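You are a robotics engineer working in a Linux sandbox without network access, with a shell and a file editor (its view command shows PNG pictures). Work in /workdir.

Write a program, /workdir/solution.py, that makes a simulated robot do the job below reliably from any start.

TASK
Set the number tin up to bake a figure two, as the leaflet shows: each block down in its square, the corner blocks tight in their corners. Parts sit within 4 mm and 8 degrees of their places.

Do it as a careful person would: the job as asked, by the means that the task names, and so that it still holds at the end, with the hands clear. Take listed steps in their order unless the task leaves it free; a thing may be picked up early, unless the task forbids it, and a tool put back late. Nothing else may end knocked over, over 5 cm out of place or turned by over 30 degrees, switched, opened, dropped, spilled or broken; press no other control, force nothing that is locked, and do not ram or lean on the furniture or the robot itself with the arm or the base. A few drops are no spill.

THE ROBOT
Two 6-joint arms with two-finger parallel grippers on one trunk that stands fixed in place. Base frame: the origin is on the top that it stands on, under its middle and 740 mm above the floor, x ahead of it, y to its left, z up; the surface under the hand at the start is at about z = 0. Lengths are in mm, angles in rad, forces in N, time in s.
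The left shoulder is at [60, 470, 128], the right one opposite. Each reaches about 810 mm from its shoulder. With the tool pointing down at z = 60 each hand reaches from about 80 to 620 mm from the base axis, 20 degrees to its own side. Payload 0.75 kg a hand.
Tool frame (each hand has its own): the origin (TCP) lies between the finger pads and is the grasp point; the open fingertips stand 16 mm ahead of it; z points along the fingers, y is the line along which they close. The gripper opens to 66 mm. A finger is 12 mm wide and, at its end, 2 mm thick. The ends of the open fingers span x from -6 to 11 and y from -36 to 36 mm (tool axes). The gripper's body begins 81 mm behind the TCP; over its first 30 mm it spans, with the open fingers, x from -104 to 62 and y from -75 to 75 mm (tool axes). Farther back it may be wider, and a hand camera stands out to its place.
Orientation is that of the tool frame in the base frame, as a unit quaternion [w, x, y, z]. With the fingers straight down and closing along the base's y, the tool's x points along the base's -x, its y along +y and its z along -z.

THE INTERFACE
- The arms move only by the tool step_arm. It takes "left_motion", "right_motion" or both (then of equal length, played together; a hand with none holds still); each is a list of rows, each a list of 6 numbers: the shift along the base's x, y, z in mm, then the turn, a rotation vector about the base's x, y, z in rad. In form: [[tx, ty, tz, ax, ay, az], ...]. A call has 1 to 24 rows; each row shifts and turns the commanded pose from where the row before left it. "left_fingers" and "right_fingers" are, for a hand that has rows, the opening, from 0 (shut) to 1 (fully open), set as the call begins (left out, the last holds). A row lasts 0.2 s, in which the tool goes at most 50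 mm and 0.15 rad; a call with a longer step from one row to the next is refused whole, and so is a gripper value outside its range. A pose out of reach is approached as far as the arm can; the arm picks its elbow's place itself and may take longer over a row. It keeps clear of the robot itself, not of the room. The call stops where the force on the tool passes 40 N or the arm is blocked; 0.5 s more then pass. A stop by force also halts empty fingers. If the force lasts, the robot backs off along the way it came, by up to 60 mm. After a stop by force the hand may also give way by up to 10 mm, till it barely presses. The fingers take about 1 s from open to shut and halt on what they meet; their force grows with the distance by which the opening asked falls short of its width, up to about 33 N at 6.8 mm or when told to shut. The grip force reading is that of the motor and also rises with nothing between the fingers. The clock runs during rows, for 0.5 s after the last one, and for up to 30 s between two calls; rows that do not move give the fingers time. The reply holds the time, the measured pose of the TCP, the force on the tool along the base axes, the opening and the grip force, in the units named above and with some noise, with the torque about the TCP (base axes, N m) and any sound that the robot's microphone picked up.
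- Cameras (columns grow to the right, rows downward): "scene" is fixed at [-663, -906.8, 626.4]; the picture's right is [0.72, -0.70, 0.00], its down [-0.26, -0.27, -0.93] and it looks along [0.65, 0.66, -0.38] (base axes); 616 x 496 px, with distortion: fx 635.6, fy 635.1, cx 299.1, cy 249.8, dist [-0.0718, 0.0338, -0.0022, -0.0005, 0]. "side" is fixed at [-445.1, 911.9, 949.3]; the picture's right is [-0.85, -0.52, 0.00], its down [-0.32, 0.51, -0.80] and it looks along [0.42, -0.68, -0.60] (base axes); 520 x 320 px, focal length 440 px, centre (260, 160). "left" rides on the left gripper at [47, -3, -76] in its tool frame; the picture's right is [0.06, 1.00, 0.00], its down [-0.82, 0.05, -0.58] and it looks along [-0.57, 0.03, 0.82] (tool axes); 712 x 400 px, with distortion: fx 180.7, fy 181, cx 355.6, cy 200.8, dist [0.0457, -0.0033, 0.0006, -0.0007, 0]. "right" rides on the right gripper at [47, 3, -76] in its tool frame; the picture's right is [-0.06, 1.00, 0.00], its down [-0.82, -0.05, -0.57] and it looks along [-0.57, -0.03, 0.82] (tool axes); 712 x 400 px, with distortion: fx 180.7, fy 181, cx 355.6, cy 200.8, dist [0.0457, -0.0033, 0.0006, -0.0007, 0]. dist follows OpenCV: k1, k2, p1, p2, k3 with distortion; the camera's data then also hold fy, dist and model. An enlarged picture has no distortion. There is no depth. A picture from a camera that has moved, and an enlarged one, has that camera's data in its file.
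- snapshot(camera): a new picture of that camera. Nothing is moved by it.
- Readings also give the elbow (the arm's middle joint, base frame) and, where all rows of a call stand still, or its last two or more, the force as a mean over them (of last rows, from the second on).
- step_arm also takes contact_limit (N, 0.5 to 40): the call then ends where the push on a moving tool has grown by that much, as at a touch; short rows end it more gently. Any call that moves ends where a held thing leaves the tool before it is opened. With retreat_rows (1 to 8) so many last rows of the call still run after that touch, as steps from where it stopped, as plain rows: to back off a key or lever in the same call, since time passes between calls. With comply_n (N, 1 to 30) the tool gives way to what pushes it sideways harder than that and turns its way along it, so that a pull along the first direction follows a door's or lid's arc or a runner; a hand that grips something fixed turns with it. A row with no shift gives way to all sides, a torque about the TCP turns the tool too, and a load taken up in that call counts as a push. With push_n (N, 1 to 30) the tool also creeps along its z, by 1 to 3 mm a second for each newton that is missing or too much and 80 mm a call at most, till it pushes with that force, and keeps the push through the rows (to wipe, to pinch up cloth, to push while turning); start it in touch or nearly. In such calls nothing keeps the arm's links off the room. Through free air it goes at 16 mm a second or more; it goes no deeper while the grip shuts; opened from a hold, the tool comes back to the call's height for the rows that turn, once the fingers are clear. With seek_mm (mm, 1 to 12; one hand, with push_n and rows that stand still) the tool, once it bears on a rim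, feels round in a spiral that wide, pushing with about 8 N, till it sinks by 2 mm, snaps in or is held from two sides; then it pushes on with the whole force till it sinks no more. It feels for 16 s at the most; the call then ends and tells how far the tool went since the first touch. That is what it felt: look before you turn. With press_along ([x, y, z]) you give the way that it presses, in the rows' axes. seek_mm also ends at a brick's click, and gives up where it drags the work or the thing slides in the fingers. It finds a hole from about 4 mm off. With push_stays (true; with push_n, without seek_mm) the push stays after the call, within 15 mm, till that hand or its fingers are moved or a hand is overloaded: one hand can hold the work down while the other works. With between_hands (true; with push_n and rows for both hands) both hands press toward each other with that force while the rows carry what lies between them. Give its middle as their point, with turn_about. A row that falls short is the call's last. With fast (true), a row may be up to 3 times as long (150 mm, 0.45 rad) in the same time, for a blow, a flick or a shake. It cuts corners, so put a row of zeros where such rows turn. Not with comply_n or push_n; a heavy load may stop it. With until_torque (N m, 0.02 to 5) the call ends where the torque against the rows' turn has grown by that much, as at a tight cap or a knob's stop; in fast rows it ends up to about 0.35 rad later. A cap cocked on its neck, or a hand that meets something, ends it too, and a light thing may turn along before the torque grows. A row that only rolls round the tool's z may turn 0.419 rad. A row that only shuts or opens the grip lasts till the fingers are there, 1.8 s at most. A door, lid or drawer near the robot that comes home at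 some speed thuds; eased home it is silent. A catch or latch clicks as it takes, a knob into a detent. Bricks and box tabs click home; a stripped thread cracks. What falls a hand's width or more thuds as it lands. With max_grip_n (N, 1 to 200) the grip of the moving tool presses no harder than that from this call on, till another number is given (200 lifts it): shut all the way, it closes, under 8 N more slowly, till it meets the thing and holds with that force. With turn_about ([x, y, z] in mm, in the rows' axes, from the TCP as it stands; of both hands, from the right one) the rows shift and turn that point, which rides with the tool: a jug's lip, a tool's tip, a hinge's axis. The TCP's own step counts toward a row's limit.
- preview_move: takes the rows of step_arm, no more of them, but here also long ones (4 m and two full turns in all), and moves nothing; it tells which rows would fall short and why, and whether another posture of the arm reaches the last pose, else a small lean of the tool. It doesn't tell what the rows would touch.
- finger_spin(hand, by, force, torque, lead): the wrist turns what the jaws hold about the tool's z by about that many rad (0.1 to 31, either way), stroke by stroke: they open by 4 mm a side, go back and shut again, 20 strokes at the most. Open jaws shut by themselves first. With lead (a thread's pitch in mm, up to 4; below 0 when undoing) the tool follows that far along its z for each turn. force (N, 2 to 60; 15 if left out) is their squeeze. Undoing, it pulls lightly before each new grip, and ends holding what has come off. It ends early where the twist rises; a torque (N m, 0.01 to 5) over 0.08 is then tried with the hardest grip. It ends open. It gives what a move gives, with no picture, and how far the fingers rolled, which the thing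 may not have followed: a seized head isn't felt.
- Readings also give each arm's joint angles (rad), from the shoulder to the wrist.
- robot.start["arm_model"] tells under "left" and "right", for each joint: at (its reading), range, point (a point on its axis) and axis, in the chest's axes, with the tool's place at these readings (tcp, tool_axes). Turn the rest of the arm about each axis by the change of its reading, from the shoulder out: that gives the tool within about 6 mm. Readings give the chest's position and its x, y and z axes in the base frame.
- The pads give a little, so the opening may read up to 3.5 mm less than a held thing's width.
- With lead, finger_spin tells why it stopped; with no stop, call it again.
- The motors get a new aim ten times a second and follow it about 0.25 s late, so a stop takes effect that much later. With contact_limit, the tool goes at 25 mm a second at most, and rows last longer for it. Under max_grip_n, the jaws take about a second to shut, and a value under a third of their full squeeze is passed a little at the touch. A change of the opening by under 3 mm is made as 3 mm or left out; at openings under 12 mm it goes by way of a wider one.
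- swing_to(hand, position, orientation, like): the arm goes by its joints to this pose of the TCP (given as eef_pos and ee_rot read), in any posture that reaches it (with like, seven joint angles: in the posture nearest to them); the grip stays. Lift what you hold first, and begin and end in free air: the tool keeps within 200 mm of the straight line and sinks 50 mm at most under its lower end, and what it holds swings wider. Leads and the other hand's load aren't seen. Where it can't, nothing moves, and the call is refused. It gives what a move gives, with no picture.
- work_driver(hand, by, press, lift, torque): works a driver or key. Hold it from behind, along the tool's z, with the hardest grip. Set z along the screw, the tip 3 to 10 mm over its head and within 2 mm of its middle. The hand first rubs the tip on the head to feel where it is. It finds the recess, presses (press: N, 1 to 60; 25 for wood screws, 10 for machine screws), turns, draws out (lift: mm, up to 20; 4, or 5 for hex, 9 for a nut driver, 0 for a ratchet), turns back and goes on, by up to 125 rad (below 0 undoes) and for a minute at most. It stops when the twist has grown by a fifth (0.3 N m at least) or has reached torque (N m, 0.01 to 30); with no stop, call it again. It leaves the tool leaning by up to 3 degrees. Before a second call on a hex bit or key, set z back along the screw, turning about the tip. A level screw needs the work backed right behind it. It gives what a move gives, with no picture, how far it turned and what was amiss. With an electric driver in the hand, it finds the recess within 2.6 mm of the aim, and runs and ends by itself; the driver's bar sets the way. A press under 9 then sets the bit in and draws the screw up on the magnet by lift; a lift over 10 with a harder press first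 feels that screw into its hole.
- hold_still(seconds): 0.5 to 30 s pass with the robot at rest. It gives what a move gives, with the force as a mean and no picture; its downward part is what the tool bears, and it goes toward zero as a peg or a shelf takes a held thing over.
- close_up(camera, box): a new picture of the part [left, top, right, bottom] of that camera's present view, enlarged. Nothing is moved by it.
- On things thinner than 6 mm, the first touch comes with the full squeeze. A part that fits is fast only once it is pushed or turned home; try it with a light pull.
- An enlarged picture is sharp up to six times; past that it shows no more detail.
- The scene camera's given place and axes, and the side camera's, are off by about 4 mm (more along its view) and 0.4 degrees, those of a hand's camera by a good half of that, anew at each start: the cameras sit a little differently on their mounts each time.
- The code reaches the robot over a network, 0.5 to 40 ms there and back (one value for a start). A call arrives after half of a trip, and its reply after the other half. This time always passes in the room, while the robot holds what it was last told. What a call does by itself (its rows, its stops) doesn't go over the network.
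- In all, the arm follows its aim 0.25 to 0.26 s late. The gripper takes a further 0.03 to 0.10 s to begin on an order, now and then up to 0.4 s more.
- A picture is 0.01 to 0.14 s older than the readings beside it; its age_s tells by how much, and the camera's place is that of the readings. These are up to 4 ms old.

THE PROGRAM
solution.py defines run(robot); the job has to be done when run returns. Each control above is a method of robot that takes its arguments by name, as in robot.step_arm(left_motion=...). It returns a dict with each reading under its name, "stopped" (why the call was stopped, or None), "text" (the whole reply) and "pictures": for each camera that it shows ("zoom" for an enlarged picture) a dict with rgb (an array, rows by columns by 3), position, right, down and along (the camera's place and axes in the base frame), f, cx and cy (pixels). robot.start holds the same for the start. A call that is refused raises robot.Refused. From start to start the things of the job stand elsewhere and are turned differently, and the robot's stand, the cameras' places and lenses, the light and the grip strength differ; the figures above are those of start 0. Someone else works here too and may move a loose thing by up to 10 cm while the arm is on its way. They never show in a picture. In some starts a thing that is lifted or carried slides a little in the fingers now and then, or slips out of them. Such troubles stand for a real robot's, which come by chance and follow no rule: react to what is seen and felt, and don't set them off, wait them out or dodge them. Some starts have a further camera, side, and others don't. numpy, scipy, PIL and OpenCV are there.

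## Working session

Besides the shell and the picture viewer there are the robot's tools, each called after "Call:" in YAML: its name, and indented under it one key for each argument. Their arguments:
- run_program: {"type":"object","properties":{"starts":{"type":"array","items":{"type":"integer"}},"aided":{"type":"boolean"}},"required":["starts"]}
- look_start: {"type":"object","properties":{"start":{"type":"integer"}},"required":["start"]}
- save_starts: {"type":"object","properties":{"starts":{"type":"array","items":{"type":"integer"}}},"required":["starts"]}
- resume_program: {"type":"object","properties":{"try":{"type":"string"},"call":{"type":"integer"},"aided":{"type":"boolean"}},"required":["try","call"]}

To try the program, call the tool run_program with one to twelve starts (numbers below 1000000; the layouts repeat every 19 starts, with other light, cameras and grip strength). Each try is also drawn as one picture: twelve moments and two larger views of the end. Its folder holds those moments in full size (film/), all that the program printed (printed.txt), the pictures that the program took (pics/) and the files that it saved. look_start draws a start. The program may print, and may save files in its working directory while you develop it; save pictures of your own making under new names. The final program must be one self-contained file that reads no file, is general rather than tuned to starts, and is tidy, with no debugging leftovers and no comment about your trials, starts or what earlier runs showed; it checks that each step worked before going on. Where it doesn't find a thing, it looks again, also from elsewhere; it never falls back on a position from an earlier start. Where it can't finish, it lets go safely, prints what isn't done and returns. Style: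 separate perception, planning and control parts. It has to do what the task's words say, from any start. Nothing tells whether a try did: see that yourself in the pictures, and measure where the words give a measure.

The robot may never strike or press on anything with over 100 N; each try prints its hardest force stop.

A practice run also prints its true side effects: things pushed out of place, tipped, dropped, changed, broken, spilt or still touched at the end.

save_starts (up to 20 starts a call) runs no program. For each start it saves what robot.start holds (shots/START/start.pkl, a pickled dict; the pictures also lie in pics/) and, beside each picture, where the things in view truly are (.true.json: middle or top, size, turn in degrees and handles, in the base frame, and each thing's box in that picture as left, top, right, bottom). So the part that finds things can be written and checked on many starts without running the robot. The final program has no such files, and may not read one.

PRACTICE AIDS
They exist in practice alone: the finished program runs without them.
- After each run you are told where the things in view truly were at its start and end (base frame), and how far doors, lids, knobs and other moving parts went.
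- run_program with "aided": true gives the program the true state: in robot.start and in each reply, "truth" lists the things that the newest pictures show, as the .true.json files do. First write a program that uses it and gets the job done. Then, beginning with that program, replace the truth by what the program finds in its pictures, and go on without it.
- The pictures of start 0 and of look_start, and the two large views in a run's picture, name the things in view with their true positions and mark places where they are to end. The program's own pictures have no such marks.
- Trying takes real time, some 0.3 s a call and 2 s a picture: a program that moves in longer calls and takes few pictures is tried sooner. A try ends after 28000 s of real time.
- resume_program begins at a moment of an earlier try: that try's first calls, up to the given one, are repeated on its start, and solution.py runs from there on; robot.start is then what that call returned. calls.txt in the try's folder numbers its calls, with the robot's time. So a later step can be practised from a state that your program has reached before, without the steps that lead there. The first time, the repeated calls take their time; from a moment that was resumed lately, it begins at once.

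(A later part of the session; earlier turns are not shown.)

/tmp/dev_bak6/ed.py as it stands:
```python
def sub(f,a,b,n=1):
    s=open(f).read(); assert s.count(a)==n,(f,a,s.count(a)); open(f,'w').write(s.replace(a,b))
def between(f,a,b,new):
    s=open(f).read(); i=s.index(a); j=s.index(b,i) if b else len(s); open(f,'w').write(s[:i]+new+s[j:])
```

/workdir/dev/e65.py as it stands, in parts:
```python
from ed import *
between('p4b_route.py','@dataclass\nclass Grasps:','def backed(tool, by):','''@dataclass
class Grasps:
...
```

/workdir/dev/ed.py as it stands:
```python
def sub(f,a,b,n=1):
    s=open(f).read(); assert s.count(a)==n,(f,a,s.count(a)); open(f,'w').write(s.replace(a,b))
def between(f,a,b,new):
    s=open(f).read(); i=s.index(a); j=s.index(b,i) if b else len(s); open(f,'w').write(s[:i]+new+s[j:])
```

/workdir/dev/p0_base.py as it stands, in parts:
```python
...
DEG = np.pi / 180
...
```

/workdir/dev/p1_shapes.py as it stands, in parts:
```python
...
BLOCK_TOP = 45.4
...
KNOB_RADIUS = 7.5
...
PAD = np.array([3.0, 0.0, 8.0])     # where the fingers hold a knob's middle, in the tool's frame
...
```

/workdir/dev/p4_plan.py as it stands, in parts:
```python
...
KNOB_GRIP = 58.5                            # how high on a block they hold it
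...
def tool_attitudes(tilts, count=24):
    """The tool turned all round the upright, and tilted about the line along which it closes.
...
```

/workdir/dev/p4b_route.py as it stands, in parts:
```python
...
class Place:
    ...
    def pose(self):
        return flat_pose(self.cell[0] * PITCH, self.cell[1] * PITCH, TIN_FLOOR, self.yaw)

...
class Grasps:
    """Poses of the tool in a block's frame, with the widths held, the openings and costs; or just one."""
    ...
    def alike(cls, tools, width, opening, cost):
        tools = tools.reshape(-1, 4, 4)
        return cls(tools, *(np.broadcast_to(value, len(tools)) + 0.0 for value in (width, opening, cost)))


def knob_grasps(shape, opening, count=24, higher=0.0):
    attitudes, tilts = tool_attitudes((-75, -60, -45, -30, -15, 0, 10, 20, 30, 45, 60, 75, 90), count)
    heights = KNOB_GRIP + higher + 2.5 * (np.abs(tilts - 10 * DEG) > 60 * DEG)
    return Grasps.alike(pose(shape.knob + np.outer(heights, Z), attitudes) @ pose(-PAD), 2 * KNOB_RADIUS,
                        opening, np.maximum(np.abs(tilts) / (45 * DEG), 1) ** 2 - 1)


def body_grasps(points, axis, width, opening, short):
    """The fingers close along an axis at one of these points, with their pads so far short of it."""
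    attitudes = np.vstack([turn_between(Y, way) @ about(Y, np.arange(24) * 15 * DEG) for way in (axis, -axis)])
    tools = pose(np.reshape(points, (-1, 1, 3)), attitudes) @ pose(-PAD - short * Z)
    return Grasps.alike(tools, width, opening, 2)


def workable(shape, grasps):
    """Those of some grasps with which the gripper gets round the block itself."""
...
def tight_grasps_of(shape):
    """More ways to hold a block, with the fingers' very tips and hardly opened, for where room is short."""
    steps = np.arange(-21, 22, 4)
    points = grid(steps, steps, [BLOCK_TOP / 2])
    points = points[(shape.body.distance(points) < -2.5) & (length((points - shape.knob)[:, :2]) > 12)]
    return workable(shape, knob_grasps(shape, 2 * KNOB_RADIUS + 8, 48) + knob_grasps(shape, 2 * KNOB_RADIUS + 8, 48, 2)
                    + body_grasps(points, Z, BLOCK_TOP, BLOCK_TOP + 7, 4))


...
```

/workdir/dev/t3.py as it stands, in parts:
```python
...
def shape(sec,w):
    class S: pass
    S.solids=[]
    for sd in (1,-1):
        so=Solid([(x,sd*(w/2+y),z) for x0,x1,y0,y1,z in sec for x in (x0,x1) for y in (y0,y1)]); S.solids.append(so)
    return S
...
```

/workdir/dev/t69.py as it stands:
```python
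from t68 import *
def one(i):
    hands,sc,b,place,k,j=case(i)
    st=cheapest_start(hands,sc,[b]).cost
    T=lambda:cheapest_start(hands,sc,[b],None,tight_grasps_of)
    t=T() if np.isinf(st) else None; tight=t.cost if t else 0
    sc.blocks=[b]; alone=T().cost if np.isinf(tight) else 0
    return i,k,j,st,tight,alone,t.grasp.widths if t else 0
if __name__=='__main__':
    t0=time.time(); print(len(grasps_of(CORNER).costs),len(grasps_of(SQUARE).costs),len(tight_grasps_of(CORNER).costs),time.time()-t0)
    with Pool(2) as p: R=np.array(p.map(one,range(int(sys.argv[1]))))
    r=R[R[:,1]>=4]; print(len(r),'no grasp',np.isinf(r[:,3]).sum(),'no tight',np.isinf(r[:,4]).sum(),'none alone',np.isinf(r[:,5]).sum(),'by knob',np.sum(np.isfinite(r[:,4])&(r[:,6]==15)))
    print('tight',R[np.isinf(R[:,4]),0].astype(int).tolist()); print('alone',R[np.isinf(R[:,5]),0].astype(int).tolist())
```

View /tmp/v.png

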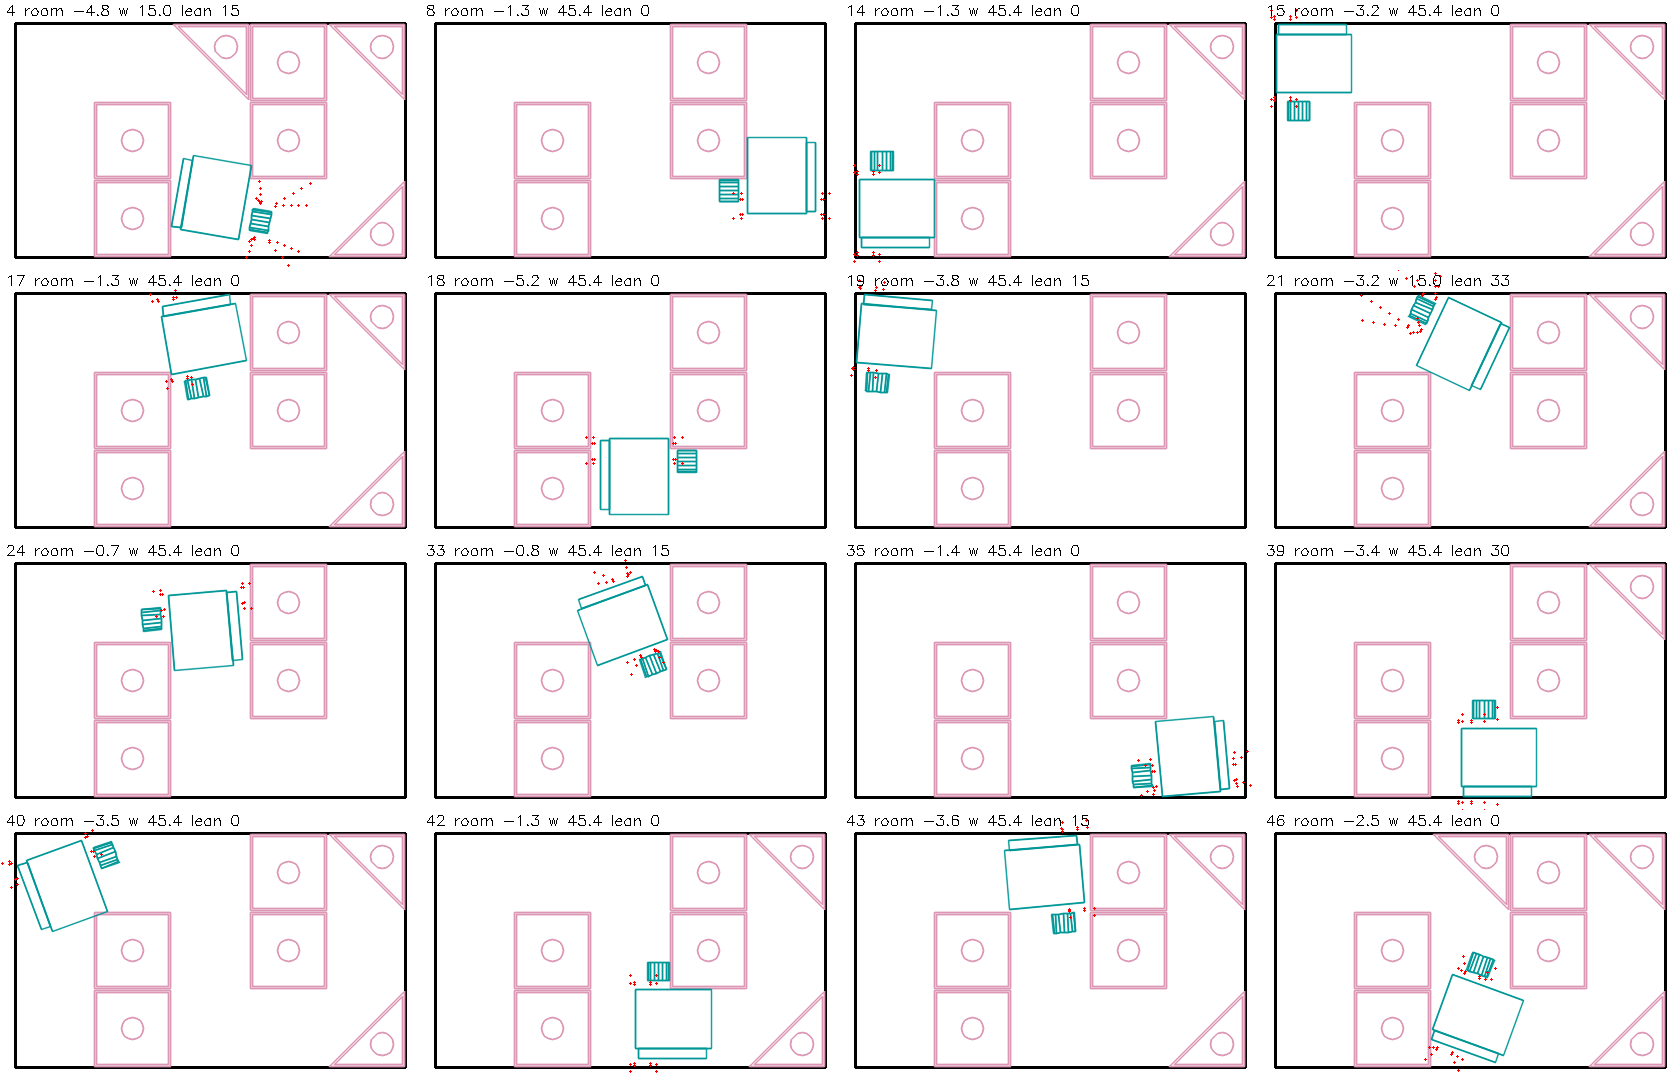

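```bash
cd /workdir/dev; cat > e66.py <<'E'
from ed import *
between('p4b_route.py','def knob_grasps(','def body_grasps(','''def knob_grasps(shape, opening, count=24, higher=0.0, short=0.0):
    """The fingers close on the knob, with their pads so far short of its axis."""
    attitudes, tilts = tool_attitudes((-75, -60, -45, -30, -15, 0, 10, 20, 30, 45, 60, 75, 90), count)
    heights = KNOB_GRIP + np.maximum(higher, 2.5 * (np.abs(tilts - 10 * DEG) > 60 * DEG))
    tools = pose(shape.knob + np.outer(heights, Z), attitudes) @ pose(-PAD - short * Z)
    return Grasps.alike(tools, 2 * KNOB_RADIUS, opening, np.maximum(np.abs(tilts) / (45 * DEG), 1) ** 2 - 1)


''')
sub('p4b_route.py','''    return workable(shape, knob_grasps(shape, 2 * KNOB_RADIUS + 8, 48) + knob_grasps(shape, 2 * KNOB_RADIUS + 8, 48, 2)
                    + body_grasps(points, Z, BLOCK_TOP, BLOCK_TOP + 7, 4))
''','''    return workable(shape, knob_grasps(shape, 2 * KNOB_RADIUS + 6, 48, 3.5, 4)
                    + body_grasps(points, Z, BLOCK_TOP, BLOCK_TOP + 6, 4))
''')
E
python e66.py; export OMP_NUM_THREADS=1 OPENBLAS_NUM_THREADS=1; time python t69.py 200; python t70.py 14,15,19,35,40,52,72,74,93,105,119,144,154,159,165,174
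```

```text
358 404 1222 3.3201260566711426
151 no grasp 110 no tight 79 none alone 6 by knob 0
tight [4, 8, 14, 15, 17, 18, 19, 21, 24, 33, 35, 39, 40, 42, 43, 46, 47, 50, 51, 52, 55, 57, 58, 61, 62, 66, 67, 68, 70, 72, 74, 77, 78, 79, 83, 93, 96, 101, 103, 104, 105, 107, 108, 117, 118, 119, 121, 122, 124, 125, 128, 130, 133, 134, 135, 137, 138, 139, 143, 144, 145, 146, 151, 154, 155, 158, 159, 161, 163, 165, 166, 170, 174, 175, 177, 180, 194, 197, 198]
alone [35, 40, 144, 154, 159, 165]
real	0m25.796s
user	0m44.354s
sys	0m0.633s
```

View /tmp/v.png

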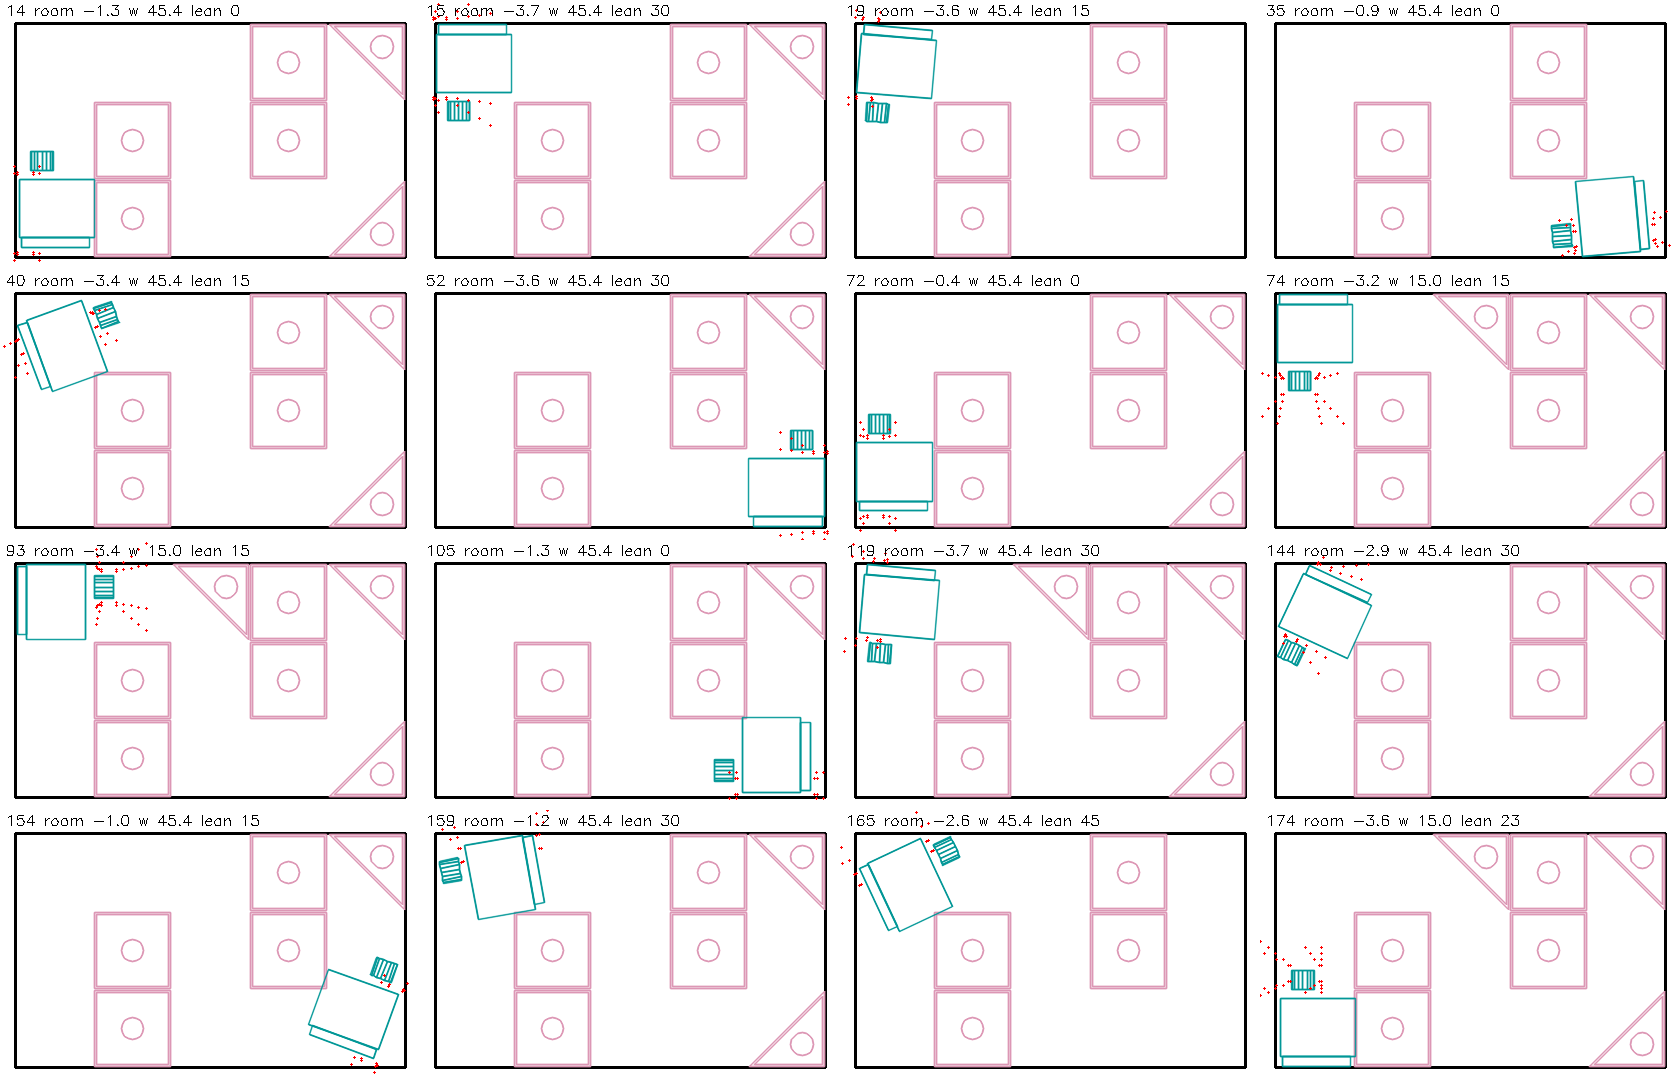

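```bash
cd /workdir/dev; wc -l p*.py z_dev.py; cat build.sh; cat p6_job.py
```

```text
   173 p0_base.py
   198 p1_shapes.py
   332 p2_see.py
   347 p3_find.py
   197 p4_plan.py
   365 p4b_route.py
   181 p5_control.py
   508 p6_job.py
    33 z_dev.py
  2334 total
#!/bin/sh
# build.sh: development build;  build.sh final: without the development lines
cd /workdir/dev
P="p0_base.py p1_shapes.py p2_see.py p3_find.py p4_plan.py p4b_route.py p5_control.py p6_job.py"
if [ "$1" = final ]; then cat $P | grep -v '#dev$' > ../solution.py; else cat $P ${1:-z_dev.py} > ../solution.py; fi
python -m py_compile ../solution.py && wc -l ../solution.py


class Worker:
    """Takes the hands about, looks with them, and handles one block at a time."""

    def __init__(self, robot):
        link, start = Link(robot), robot.start
        self.hands = [Hand(side, start["arm_model"][side], np.array(start["chest position"]))
                      for side in ("right", "left")]
        self.arms = {hand: Arm(link, hand) for hand in self.hands}
        self.busy = self.arms[self.hands[0]]        # the arm that moved last
        self.scene = Scene(robot_itself(self.hands))

    def travel(self, arm, tool):
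        self.busy, arm.goal = arm, tool
        way = plan_travel(arm.hand, arm.aim, tool, arm.opening, arm.load, self.scene.obstacles())
        if way is None:
            raise Trouble(f"the {arm.side} arm has no clear way")
        arm.travel(way)

    def rest(self, arm):
        if length(arm.tool[:3, 3] - resting_pose(arm.hand)[:3, 3]) > 40:
            self.travel(arm, resting_pose(arm.hand))

    def go(self, arm, tool):
        """Takes one hand to a pose, after the other one has made way."""
        for other in self.arms.values():
            if other is not arm:
                self.rest(other)
        self.travel(arm, tool)

    def look_at(self, target, distance, arm=None, lowest=130.0, prefer=None, box=STRIP):
        """A picture of a point from above, by this arm or by the better placed one; or None."""
        arms = [arm] if arm else sorted(
            self.arms.values(), key=lambda arm: -target @ arm.hand.outward - 60 * (arm is self.busy))
        for share in (1, 0.85, 0.7):
            for arm in arms:
                tool = plan_look(arm.hand, arm.tool, target, share * distance,
                                 self.scene.obstacles(), lowest, prefer)
                if tool is not None:
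                    self.go(arm, tool)
                    return arm.look(box)
        return None

    def find_tin(self, arm, view=None):
        """Searches for the tin in this picture, then in others; returns the one that shows it."""
        scene, out = self.scene, arm.hand.outward
        arm.hand.bias.forget()
        middle = scene.tin.pose[:3, 3] if scene.tin else 280 * X
        views = (self.look_at(middle + offset, 370, arm, 200 if scene.leaflet else 270, out)
                 for offset in (0 * X, 70 * out, -70 * out, -70 * X, 70 * X))
        for view in filter(None, chain([view], views)):
            view.locate()
            if scene.see_tin(view, arm.load, anywhere=True):
                return view
        raise Trouble("the tin is not to be seen")

    def watch(self, arm, block, within, all_round=False):
        """Looks that a block is still within so many mm of where the hand is going for it."""
        scene, view = self.scene, arm.look()
        if scene.holds(block.middle, 60):
            scene.see_tin(view, least=0.0 if scene.holds(block.middle) else 0.85)
        before, hidden = block.pose, scene.shown_share(view, block) < 0.45
        if not (block in scene.see_blocks(view) if all_round else scene.see_block(view, block) > 0.4 or hidden):
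            scene.drop(block)
            raise Trouble(f"the {block.shape.name} is no longer where it was")
        if length(apply(block.pose, block.shape.inside) - apply(before, block.shape.inside)).max() > within:
            raise Surprise(f"the {block.shape.name} has moved")

    def grip(self, arm, block, width):
        opening = arm.opening
        arm.set_fingers(0)
        print("   width", arm.opening)  #dev
        if abs(arm.opening + 1.5 - width) > 4:
            arm.set_fingers(opening)
            raise Trouble(f"the fingers missed the {block.shape.name}")
        self.scene.drop(block)
        arm.load = Thing(block.shape, inverse(arm.tool) @ block.pose)

    def let_go(self, arm):
        """Opens the fingers where they are; returns the block."""
        block = Thing(arm.load.shape, arm.tool @ arm.load.pose)
        arm.set_fingers(float(opening_for(arm.opening + 1.5)))
        arm.load = None
        self.scene.blocks.append(block)
        return block

    def lift(self, arm):
        """Takes the load straight up to the height at which it is carried."""
        rise = CARRY - Thing(arm.load.shape, arm.tool @ arm.load.pose).lowest
        if rise > 8:
            arm.move(shifted(arm.tool, 6 * Z), shifted(arm.tool, rise * Z))

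    def take_hold(self, start):
        arm, block, grasp = self.arms[start.hand], start.block, start.grasp
        block.pose = start.twin
        self.scene.loosen(block)
        arm.set_fingers(float(grasp.openings))
        self.go(arm, backed(block.pose @ grasp.tools, 70))
        self.watch(arm, block, 30, all_round=True)
        things, floor = self.scene.obstacles(block), min(block.lowest, BOARD_TOP)
        if gripper_room(block.pose @ grasp.tools, grasp.openings, things, floor) < -2:
            raise Surprise(f"the hand has no room at the {block.shape.name}")
        arm.move(backed(block.pose @ grasp.tools, 25))
        self.watch(arm, block, 12)
        for _ in range(3):
            arm.move(block.pose @ grasp.tools, step=12)
            self.watch(arm, block, 8)
            miss = np.abs(apply(inverse(arm.tool) @ block.pose @ grasp.tools, PAD) - PAD)
            print("   grasp miss", miss.round(1))  #dev
            if np.all(miss < (1.7, 2.2, 2.2)):
                break
        if miss.max() > 4.5:
            raise Trouble(f"the hand does not get to the {block.shape.name}")
        self.grip(arm, block, grasp.widths)

    def pick(self, start):
        self.take_hold(start)
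        self.lift(self.busy)
        self.scene.see_held(self.busy.look(), self.busy.load, steady=False)

    def holding_at(self, arm, at):
        """The tool's pose that has the load at a pose in the tin's frame."""
        return self.scene.tin.pose @ at @ inverse(arm.load.pose)

    def sight(self, arm, aim, least=0.0):
        """Looks at the load and the tin; returns how far the load is off a pose in the tin's frame."""
        view = arm.look()
        if not self.scene.see_held(view, arm.load):
            raise Trouble("the held block is not to be seen")
        if not self.scene.see_tin(view, arm.load, least=least):
            raise Trouble("the tin is not where it was")
        at = self.scene.in_tin(view.tool @ arm.load.pose)
        print(f"   z {aim[2, 3]:.0f}: off aim {difference(aim, at)[0].round(1)} {(difference(aim, at)[1] / DEG).round(1)}")  #dev
        return length(apply(at, arm.load.shape.inside) - apply(aim, arm.load.shape.inside)).max()

    def bring(self, arm, *poses, step=20.0, touch=False):
        """Moves the load through poses in the tin's frame."""
        arm.move(*(self.holding_at(arm, at) for at in poses), step=step, touch=touch)

    def lower_into_tin(self, arm, at):
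        """Carries the load to a pose in the tin's frame, coming from straight above."""
        height = Thing(arm.load.shape, at).lowest
        high, rim = (shifted(at, (above - height) * Z) for above in (CARRY, TIN_RIM + 10))
        self.go(arm, plan_overview(arm.hand, self.holding_at(arm, high), arm.load, self.scene))
        if self.sight(arm, high, least=0.78) > 30:
            self.bring(arm, high)
            self.sight(arm, high)
        for _ in range(3):
            self.bring(arm, rim)
            if self.sight(arm, rim) < 5:
                break
        arm.settle(self.holding_at(arm, shifted(rim, -2 * Z)), arm.load.middle, (1.5, 4))
        self.bring(arm, at, step=12)
        if self.sight(arm, at) > 8:
            raise Trouble("the block met something on its way into the tin")

    def set_down(self, arm, place):
        """Sets the load down from just above its place, and pushes it home."""
        over = place.entry(OVER_RIBS, 0)
        if self.sight(arm, over) > 10:
            raise Trouble("the block does not get over its place")
        arm.settle(self.holding_at(arm, over), arm.load.pose[:3, 3], (0.6, 2))
        print("   settled", (self.scene.in_tin(arm.tool @ arm.load.pose)[:3, 3] - over[:3, 3]).round(1))  #dev
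        self.bring(arm, place.entry(TIN_FLOOR - 2, 0), step=4, touch=True)
        print("   pressed", (self.scene.in_tin(arm.tool @ arm.load.pose)[:3, 3] - place.pose[:3, 3]).round(1))  #dev
        self.slide(arm, place, np.multiply(place.home, 2.0))

    def slide(self, arm, place, beyond):
        """Slides the load along the tin's floor, aiming so far beyond its place."""
        self.bring(arm, shifted(place.pose, (*beyond, -1.5)), step=2, touch=True)
        if self.sight(arm, place.pose) > 12:
            raise Trouble("the block does not go down")

    def sits(self, view, place, block, slack=1.0):
        """Whether a picture shows a block down in a place."""
        scene = self.scene
        return (scene.see_tin(view) and scene.see_seated(view, block, place)
                and place.seats(scene.in_tin(block.pose), slack))

    def mend(self, arm, place, lift):
        """Gets a load into its place that is nearly there: by sliding it, or by setting it down anew."""
        miss = place.miss(self.scene.in_tin(arm.tool @ arm.load.pose))[0][:2]
        if lift:
            arm.move(shifted(arm.tool, 6 * Z), step=4)
        self.scene.see_held(arm.look(), arm.load, steady=False)
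        if lift:
            self.set_down(arm, place)
        else:
            self.slide(arm, place, np.multiply(place.home, 1.0) - 1.5 * unit(miss))

    def leave_seated(self, arm, place):
        """Lets go of a block in its place, mends it till it sits there, and draws back."""
        block = self.let_go(arm)
        for lift in (False, True, False):
            if self.sits(arm.look(), place, block):
                break
            knob = apply(block.pose, block.shape.knob + KNOB_GRIP * Z)
            arm.settle(shifted(arm.tool, knob - apply(arm.tool, PAD)), PAD, (1.8, 1.8), 2)
            self.grip(arm, block, 2 * KNOB_RADIUS)
            self.mend(arm, place, lift)
            block = self.let_go(arm)
        arm.move(backed(arm.tool, 45))
        if not self.sits(arm.look(), place, block, 1.25):
            raise Trouble(f"the {place.name} does not sit right")
        self.scene.placed[place] = block

    def insert(self, arm, place):
        self.lower_into_tin(arm, place.entry(OVER_RIBS + 5))
        way = [place.entry(OVER_RIBS + 5 * share, share) for share in (0.75, 0.5, 0.25, 0)]
        if place.twist:
            self.bring(arm, *way[:2], step=4)
            self.sight(arm, way[1])
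            way = way[2:]
        self.bring(arm, *way, step=4)
        self.set_down(arm, place)
        self.leave_seated(arm, place)

    def reseat(self, start, place):
        """Sets a block anew that is nearly in its place."""
        arm = self.arms[start.hand]
        self.take_hold(start)
        self.mend(arm, place, lift=True)
        self.leave_seated(arm, place)

    def park(self, arm, at):
        """Sets the load down at a pose, in the tin or beside it."""
        if self.scene.holds(at[:3, 3]):
            at = self.scene.in_tin(at)
            self.lower_into_tin(arm, shifted(at, 10 * Z))
            self.bring(arm, shifted(at, -1.5 * Z), step=4, touch=True)
        else:
            self.go(arm, shifted(at, CARRY * Z) @ inverse(arm.load.pose))
            self.scene.see_held(arm.look(), arm.load)
            arm.move(shifted(at, 14 * Z) @ inverse(arm.load.pose))
            arm.touch_down(40)
        block = self.let_go(arm)
        arm.move(backed(arm.tool, 45))
        self.scene.see_block(arm.look(), block)

    def set_aside(self, arm):
        at = plan_aside(self.scene, arm.hand, arm.load, arm.opening)
        if at is None:
            raise Trouble("there is no room to set the block down")
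        self.park(arm, at)

    def put_down(self, arm):
        """Lowers the load onto whatever lies under it, and lets go."""
        drops = -np.outer(np.arange(400), Z)
        wires = apply(shifted(arm.tool @ arm.load.pose, drops), arm.load.shape.wire)
        lands = room_around(wires, self.scene.obstacles(), BOARD_TOP / 2).min(1) <= 0
        arm.move(shifted(arm.tool, drops[max(np.argmax(lands) - 12, 0)]), step=10)
        arm.touch_down(30)
        self.let_go(arm)

    def study(self, block):
        """Looks at a block from close by."""
        scene, view = self.scene, self.look_at(block.middle, 200, lowest=110)
        if view is None:
            scene.drop(block)
            raise Trouble(f"no hand can get a look at the {block.shape.name}")
        if scene.holds(block.middle, 60):
            scene.see_tin(view, least=0.85)
        scene.see_blocks(view, thorough=True)

    def nudge(self, block):
        """Pushes a block to where it has more room."""
        plan = plan_nudge(self.hands, self.scene, block)
        if plan is None:
            raise Trouble(f"no hand can take or push the {block.shape.name}")
        hand, behind, way = plan
        print("   nudge", behind[:3, 3].round(), way.round())  #dev
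        arm, middle = self.arms[hand], block.middle
        arm.set_fingers(0)
        self.go(arm, backed(behind, 70))
        self.watch(arm, block, 15)
        behind = shifted(behind, block.middle - middle)
        arm.move(behind, step=12)
        arm.move(shifted(behind, way), step=6, touch=True)
        block.pose = shifted(block.pose, 0.8 * way)
        arm.move(shifted(arm.tool, -0.15 * way))
        self.get_clear(arm)
        arm.set_fingers(KNOB_OPENING)

    def get_clear(self, arm):
        """Draws a hand up and away from whatever it was at."""
        arm.relax()
        if arm.load is not None and arm.opening < KNOB_RADIUS:
            arm.load = None
        try:
            if arm.load is not None:
                self.lift(arm)
            elif arm.tool[2, 3] < 135:
                back = backed(arm.tool, 35)
                arm.move(back, shifted(back, max(140 - back[2, 3], 0) * Z))
        except OutOfReach:
            arm.move(raised(arm.hand, arm.tool, max(160 - arm.tool[2, 3], 20)))


# ======================================================================================
# The job
# ======================================================================================

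ROUNDS = 50             # steps, failed ones included, before the job is given up
SEARCHES = 6
FAILURES = (Trouble, ValueError)    # the second is for a picture or plan that leaves nothing to go by


class Job:
    """Fills the places in the leaflet's order, and finds its way back after a failed step."""

    def __init__(self, robot):
        self.worker = Worker(robot)
        self.scene, self.hands = self.worker.scene, self.worker.hands
        self.failures = 0       # in a row
        self.searches = 0
        self.searched = False   # since anything last went wrong
        self.lost_at = None     # where that was
        self.studied = []       # blocks that no hand could take at first sight

    def survey(self):
        """Looks over the table with each hand, and finds where its fingers really are."""
        worker, scene, pictures = self.worker, self.scene, []
        for arm in worker.arms.values():
            out = arm.hand.outward
            views = [worker.look_at(280 * X + y * out, 370, arm, 270, out) for y in (370, 200, 40)]
            views = [view for view in views if view is not None]
            arm.white = np.median([view.white for view in views], 0)
            arm.hand.bias.offset += find_fingers(views)
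            worker.find_tin(arm, views[-1])
            pictures += views[::-1]
        scene.leaflet = self.find_leaflet()
        for view in pictures:
            view.locate()
            scene.see_blocks(view)
        boards = (find_board(pictures, scene.loose(shape), scene.things()) for shape in (SQUARE, CORNER))
        scene.boards = list(filter(None, boards))

    def find_leaflet(self):
        """The leaflet; if it cannot be made out, the hands keep off all the room behind the tin."""
        tin = self.scene.tin
        for offset in ((230, 50, 0), (230, -50, 0), (190, 130, 0), (190, -130, 0)):
            view = self.worker.look_at(tin.pose[:3, 3] + offset, 400, None, 285, -X, None)
            fit = view and find_leaflet(view, tin)
            print("leaflet", offset, fit and (fit.pose[:3, 3].round(), round(yaw_of(fit.pose) / DEG), fit.hits, round(fit.support, 2)))  #dev
            if fit:
                return Thing(LEAFLET, fit.pose)
        return Thing(LEAFLET, tin.pose @ pose((2.5 * PITCH + 20) * X))

    def search(self):
        """Looks all over the table till no block is missing, first where one most likely is."""
        scene = self.scene
        self.searches, self.searched = self.searches + 1, True
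        fellows = [block.middle for block in scene.loose(scene.missing()[0])]
        likely = self.lost_at if self.lost_at is not None else np.mean(fellows or [280 * X], 0)
        unseen = free_spots(scene)
        while scene.missing() and len(unseen):
            spot = unseen[np.argmin(length(unseen - likely))]
            unseen = unseen[length(unseen - spot) > 60]
            view = self.worker.look_at(spot, 340)
            if view is not None:
                scene.see_blocks(view, thorough=True)
                unseen = unseen[~view.would_show(unseen, scene.obstacles())]
        if scene.missing():
            self.inspect()

    def inspect(self):
        """Looks whether the placed blocks still sit right, and for loose ones in the tin."""
        worker, scene = self.worker, self.scene
        view = worker.look_at(scene.tin.pose[:3, 3], 300, prefer=worker.busy.hand.outward)
        if view is None or not scene.see_tin(view, least=0.78):
            view = worker.find_tin(worker.busy, view)
        scene.placed = {place: block for place, block in scene.placed.items()
                        if scene.see_seated(view, block, place) and place.seats(scene.in_tin(block.pose), 1.5)}
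        scene.see_blocks(view, thorough=True)
        for place in FIGURE_TWO:
            for block in scene.loose(place.shape):
                if place not in scene.placed and place.is_near(scene.in_tin(block.pose)):
                    view = worker.look_at(block.middle, 190, lowest=110)
                    if view is not None and worker.sits(view, place, block, 1.25):
                        scene.placed[place] = block

    def next_place(self):
        return next((place for place in FIGURE_TWO if place not in self.scene.placed), None)

    def fetch(self, place):
        """Takes up a block for a place or, if one is in that place's way, sets it aside."""
        worker, scene = self.worker, self.scene
        home = apply(scene.tin.pose, place.pose[:3, 3])
        strays = sorted((block for block in scene.loose() if scene.holds(block.middle)),
                        key=lambda block: length(block.middle - home))
        blocks = [block for block in strays if block.shape is place.shape][:1] or scene.loose(place.shape)
        if not blocks:
            raise Trouble(f"no {place.shape.name} block is to be found")
        if place.is_near(scene.in_tin(blocks[0].pose)):
            start = plan_reseat(self.hands, scene, blocks[0], place)
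            if np.isfinite(start.cost):
                print(f"{place.name}: reseat by {start.hand.side} cost {start.cost:.1f}")  #dev
                worker.reseat(start, place)
                return
        later = [scene.placed[other] for other in FIGURE_TWO[FIGURE_TWO.index(place):] if other in scene.placed]
        in_the_way = [block for block in strays + later if block not in blocks
                      and place.is_blocked_by(block.shape, scene.in_tin(block.pose))]
        start = (cheapest_start(self.hands, scene, in_the_way) if in_the_way
                 else plan_start(self.hands, scene, blocks, place))
        print(f"{place.name}: {start.hand.side} cost {start.cost:.1f} width {start.grasp.widths} tilt {angle_between(start.grasp.tools[:3, 2], -Z) / DEG:.0f} from {start.block.middle.round()} leaning {tilt_of(start.block.pose) / DEG:.0f}", "ASIDE" * len(in_the_way))  #dev
        if not np.isfinite(start.cost):
            self.make_room(start.block)
            return
        worker.pick(start)
        if in_the_way:
            worker.set_aside(worker.busy)

    def make_room(self, block):
        """Looks closer at a block that no hand can take; if that was done before, pushes it away first."""
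        self.scene.loosen(block)
        if block in self.studied:
            self.worker.nudge(block)
        self.studied.append(block)
        self.worker.study(block)

    def deliver(self, arm, place):
        plan = plan_delivery(self.hands, self.scene, arm.hand, arm.load, arm.opening, place)
        if plan is None:
            raise Trouble("the block cannot be taken anywhere as it is held")
        arm.load.pose, stop = plan
        print("   to", "its place" if stop is None else (stop[:3, 3].round(), round(tilt_of(stop) / DEG)))  #dev
        if stop is None:
            self.worker.insert(arm, place)
        else:
            arm.hand.mishaps.append(self.worker.holding_at(arm, place.pose))
            self.worker.park(arm, stop)

    def recover(self, trouble):
        """Gets the hand clear after a failed step, and looks how things stand."""
        worker, scene, arm = self.worker, self.scene, self.worker.busy
        self.lost_at, self.searched = apply(arm.tool, PAD) * (1, 1, 0), False
        if not isinstance(trouble, Surprise):
            arm.hand.mishaps.append(arm.goal)
        worker.get_clear(arm)
        if scene.leaflet is None or isinstance(trouble, Surprise):
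            return
        arm.hand.bias.forget()
        if arm.load is not None:
            if self.failures < 2 and arm.load.shape is self.next_place().shape:
                scene.see_held(arm.look(), arm.load)
                worker.find_tin(arm)
                return
            worker.set_aside(arm)
        if scene.tin.distance(self.lost_at + 25 * Z) < 90:
            self.inspect()
        if not scene.holds(self.lost_at):
            view = worker.look_at(self.lost_at, 320)
            if view is not None:
                scene.see_blocks(view, thorough=True)

    def advance(self):
        """Takes the next step; returns whether the job is done."""
        worker, scene, place = self.worker, self.scene, self.next_place()
        if scene.leaflet is None:
            self.survey()
        if place is None:
            self.inspect()
            return self.next_place() is None
        if worker.busy.load is None:
            if scene.missing() and not self.searched and self.searches < SEARCHES:
                self.search()
            self.fetch(place)
        if worker.busy.load is not None:
            self.deliver(worker.busy, place)
        return False

    def finish(self):
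        """Leaves both hands empty and clear of everything, as far as that can be done."""
        worker = self.worker
        for arm in sorted(worker.arms.values(), key=lambda arm: arm is not worker.busy):
            for unload in (worker.set_aside, worker.set_aside, worker.put_down):
                try:
                    worker.get_clear(arm)
                    if arm.load is not None:
                        unload(arm)
                        worker.get_clear(arm)
                    worker.rest(arm)
                    break
                except FAILURES as trouble:
                    print(f"While clearing away: {trouble}.")

    def run(self):
        done, last = False, None
        for _ in range(ROUNDS):
            try:
                if self.failures:
                    self.recover(last)
                done = self.advance()
                self.failures = 0
            except FAILURES as trouble:
                self.failures, last = self.failures + 1, trouble
                print(f"Trying again: {trouble}.")
            if done or self.failures > 7:
                break
        self.finish()
        if not done:
            empty = [place.name for place in FIGURE_TWO if place not in self.scene.placed]
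            print("Not done:", ", ".join(empty) or "the last look at the tin")


def run(robot):
    Job(robot).run()
```

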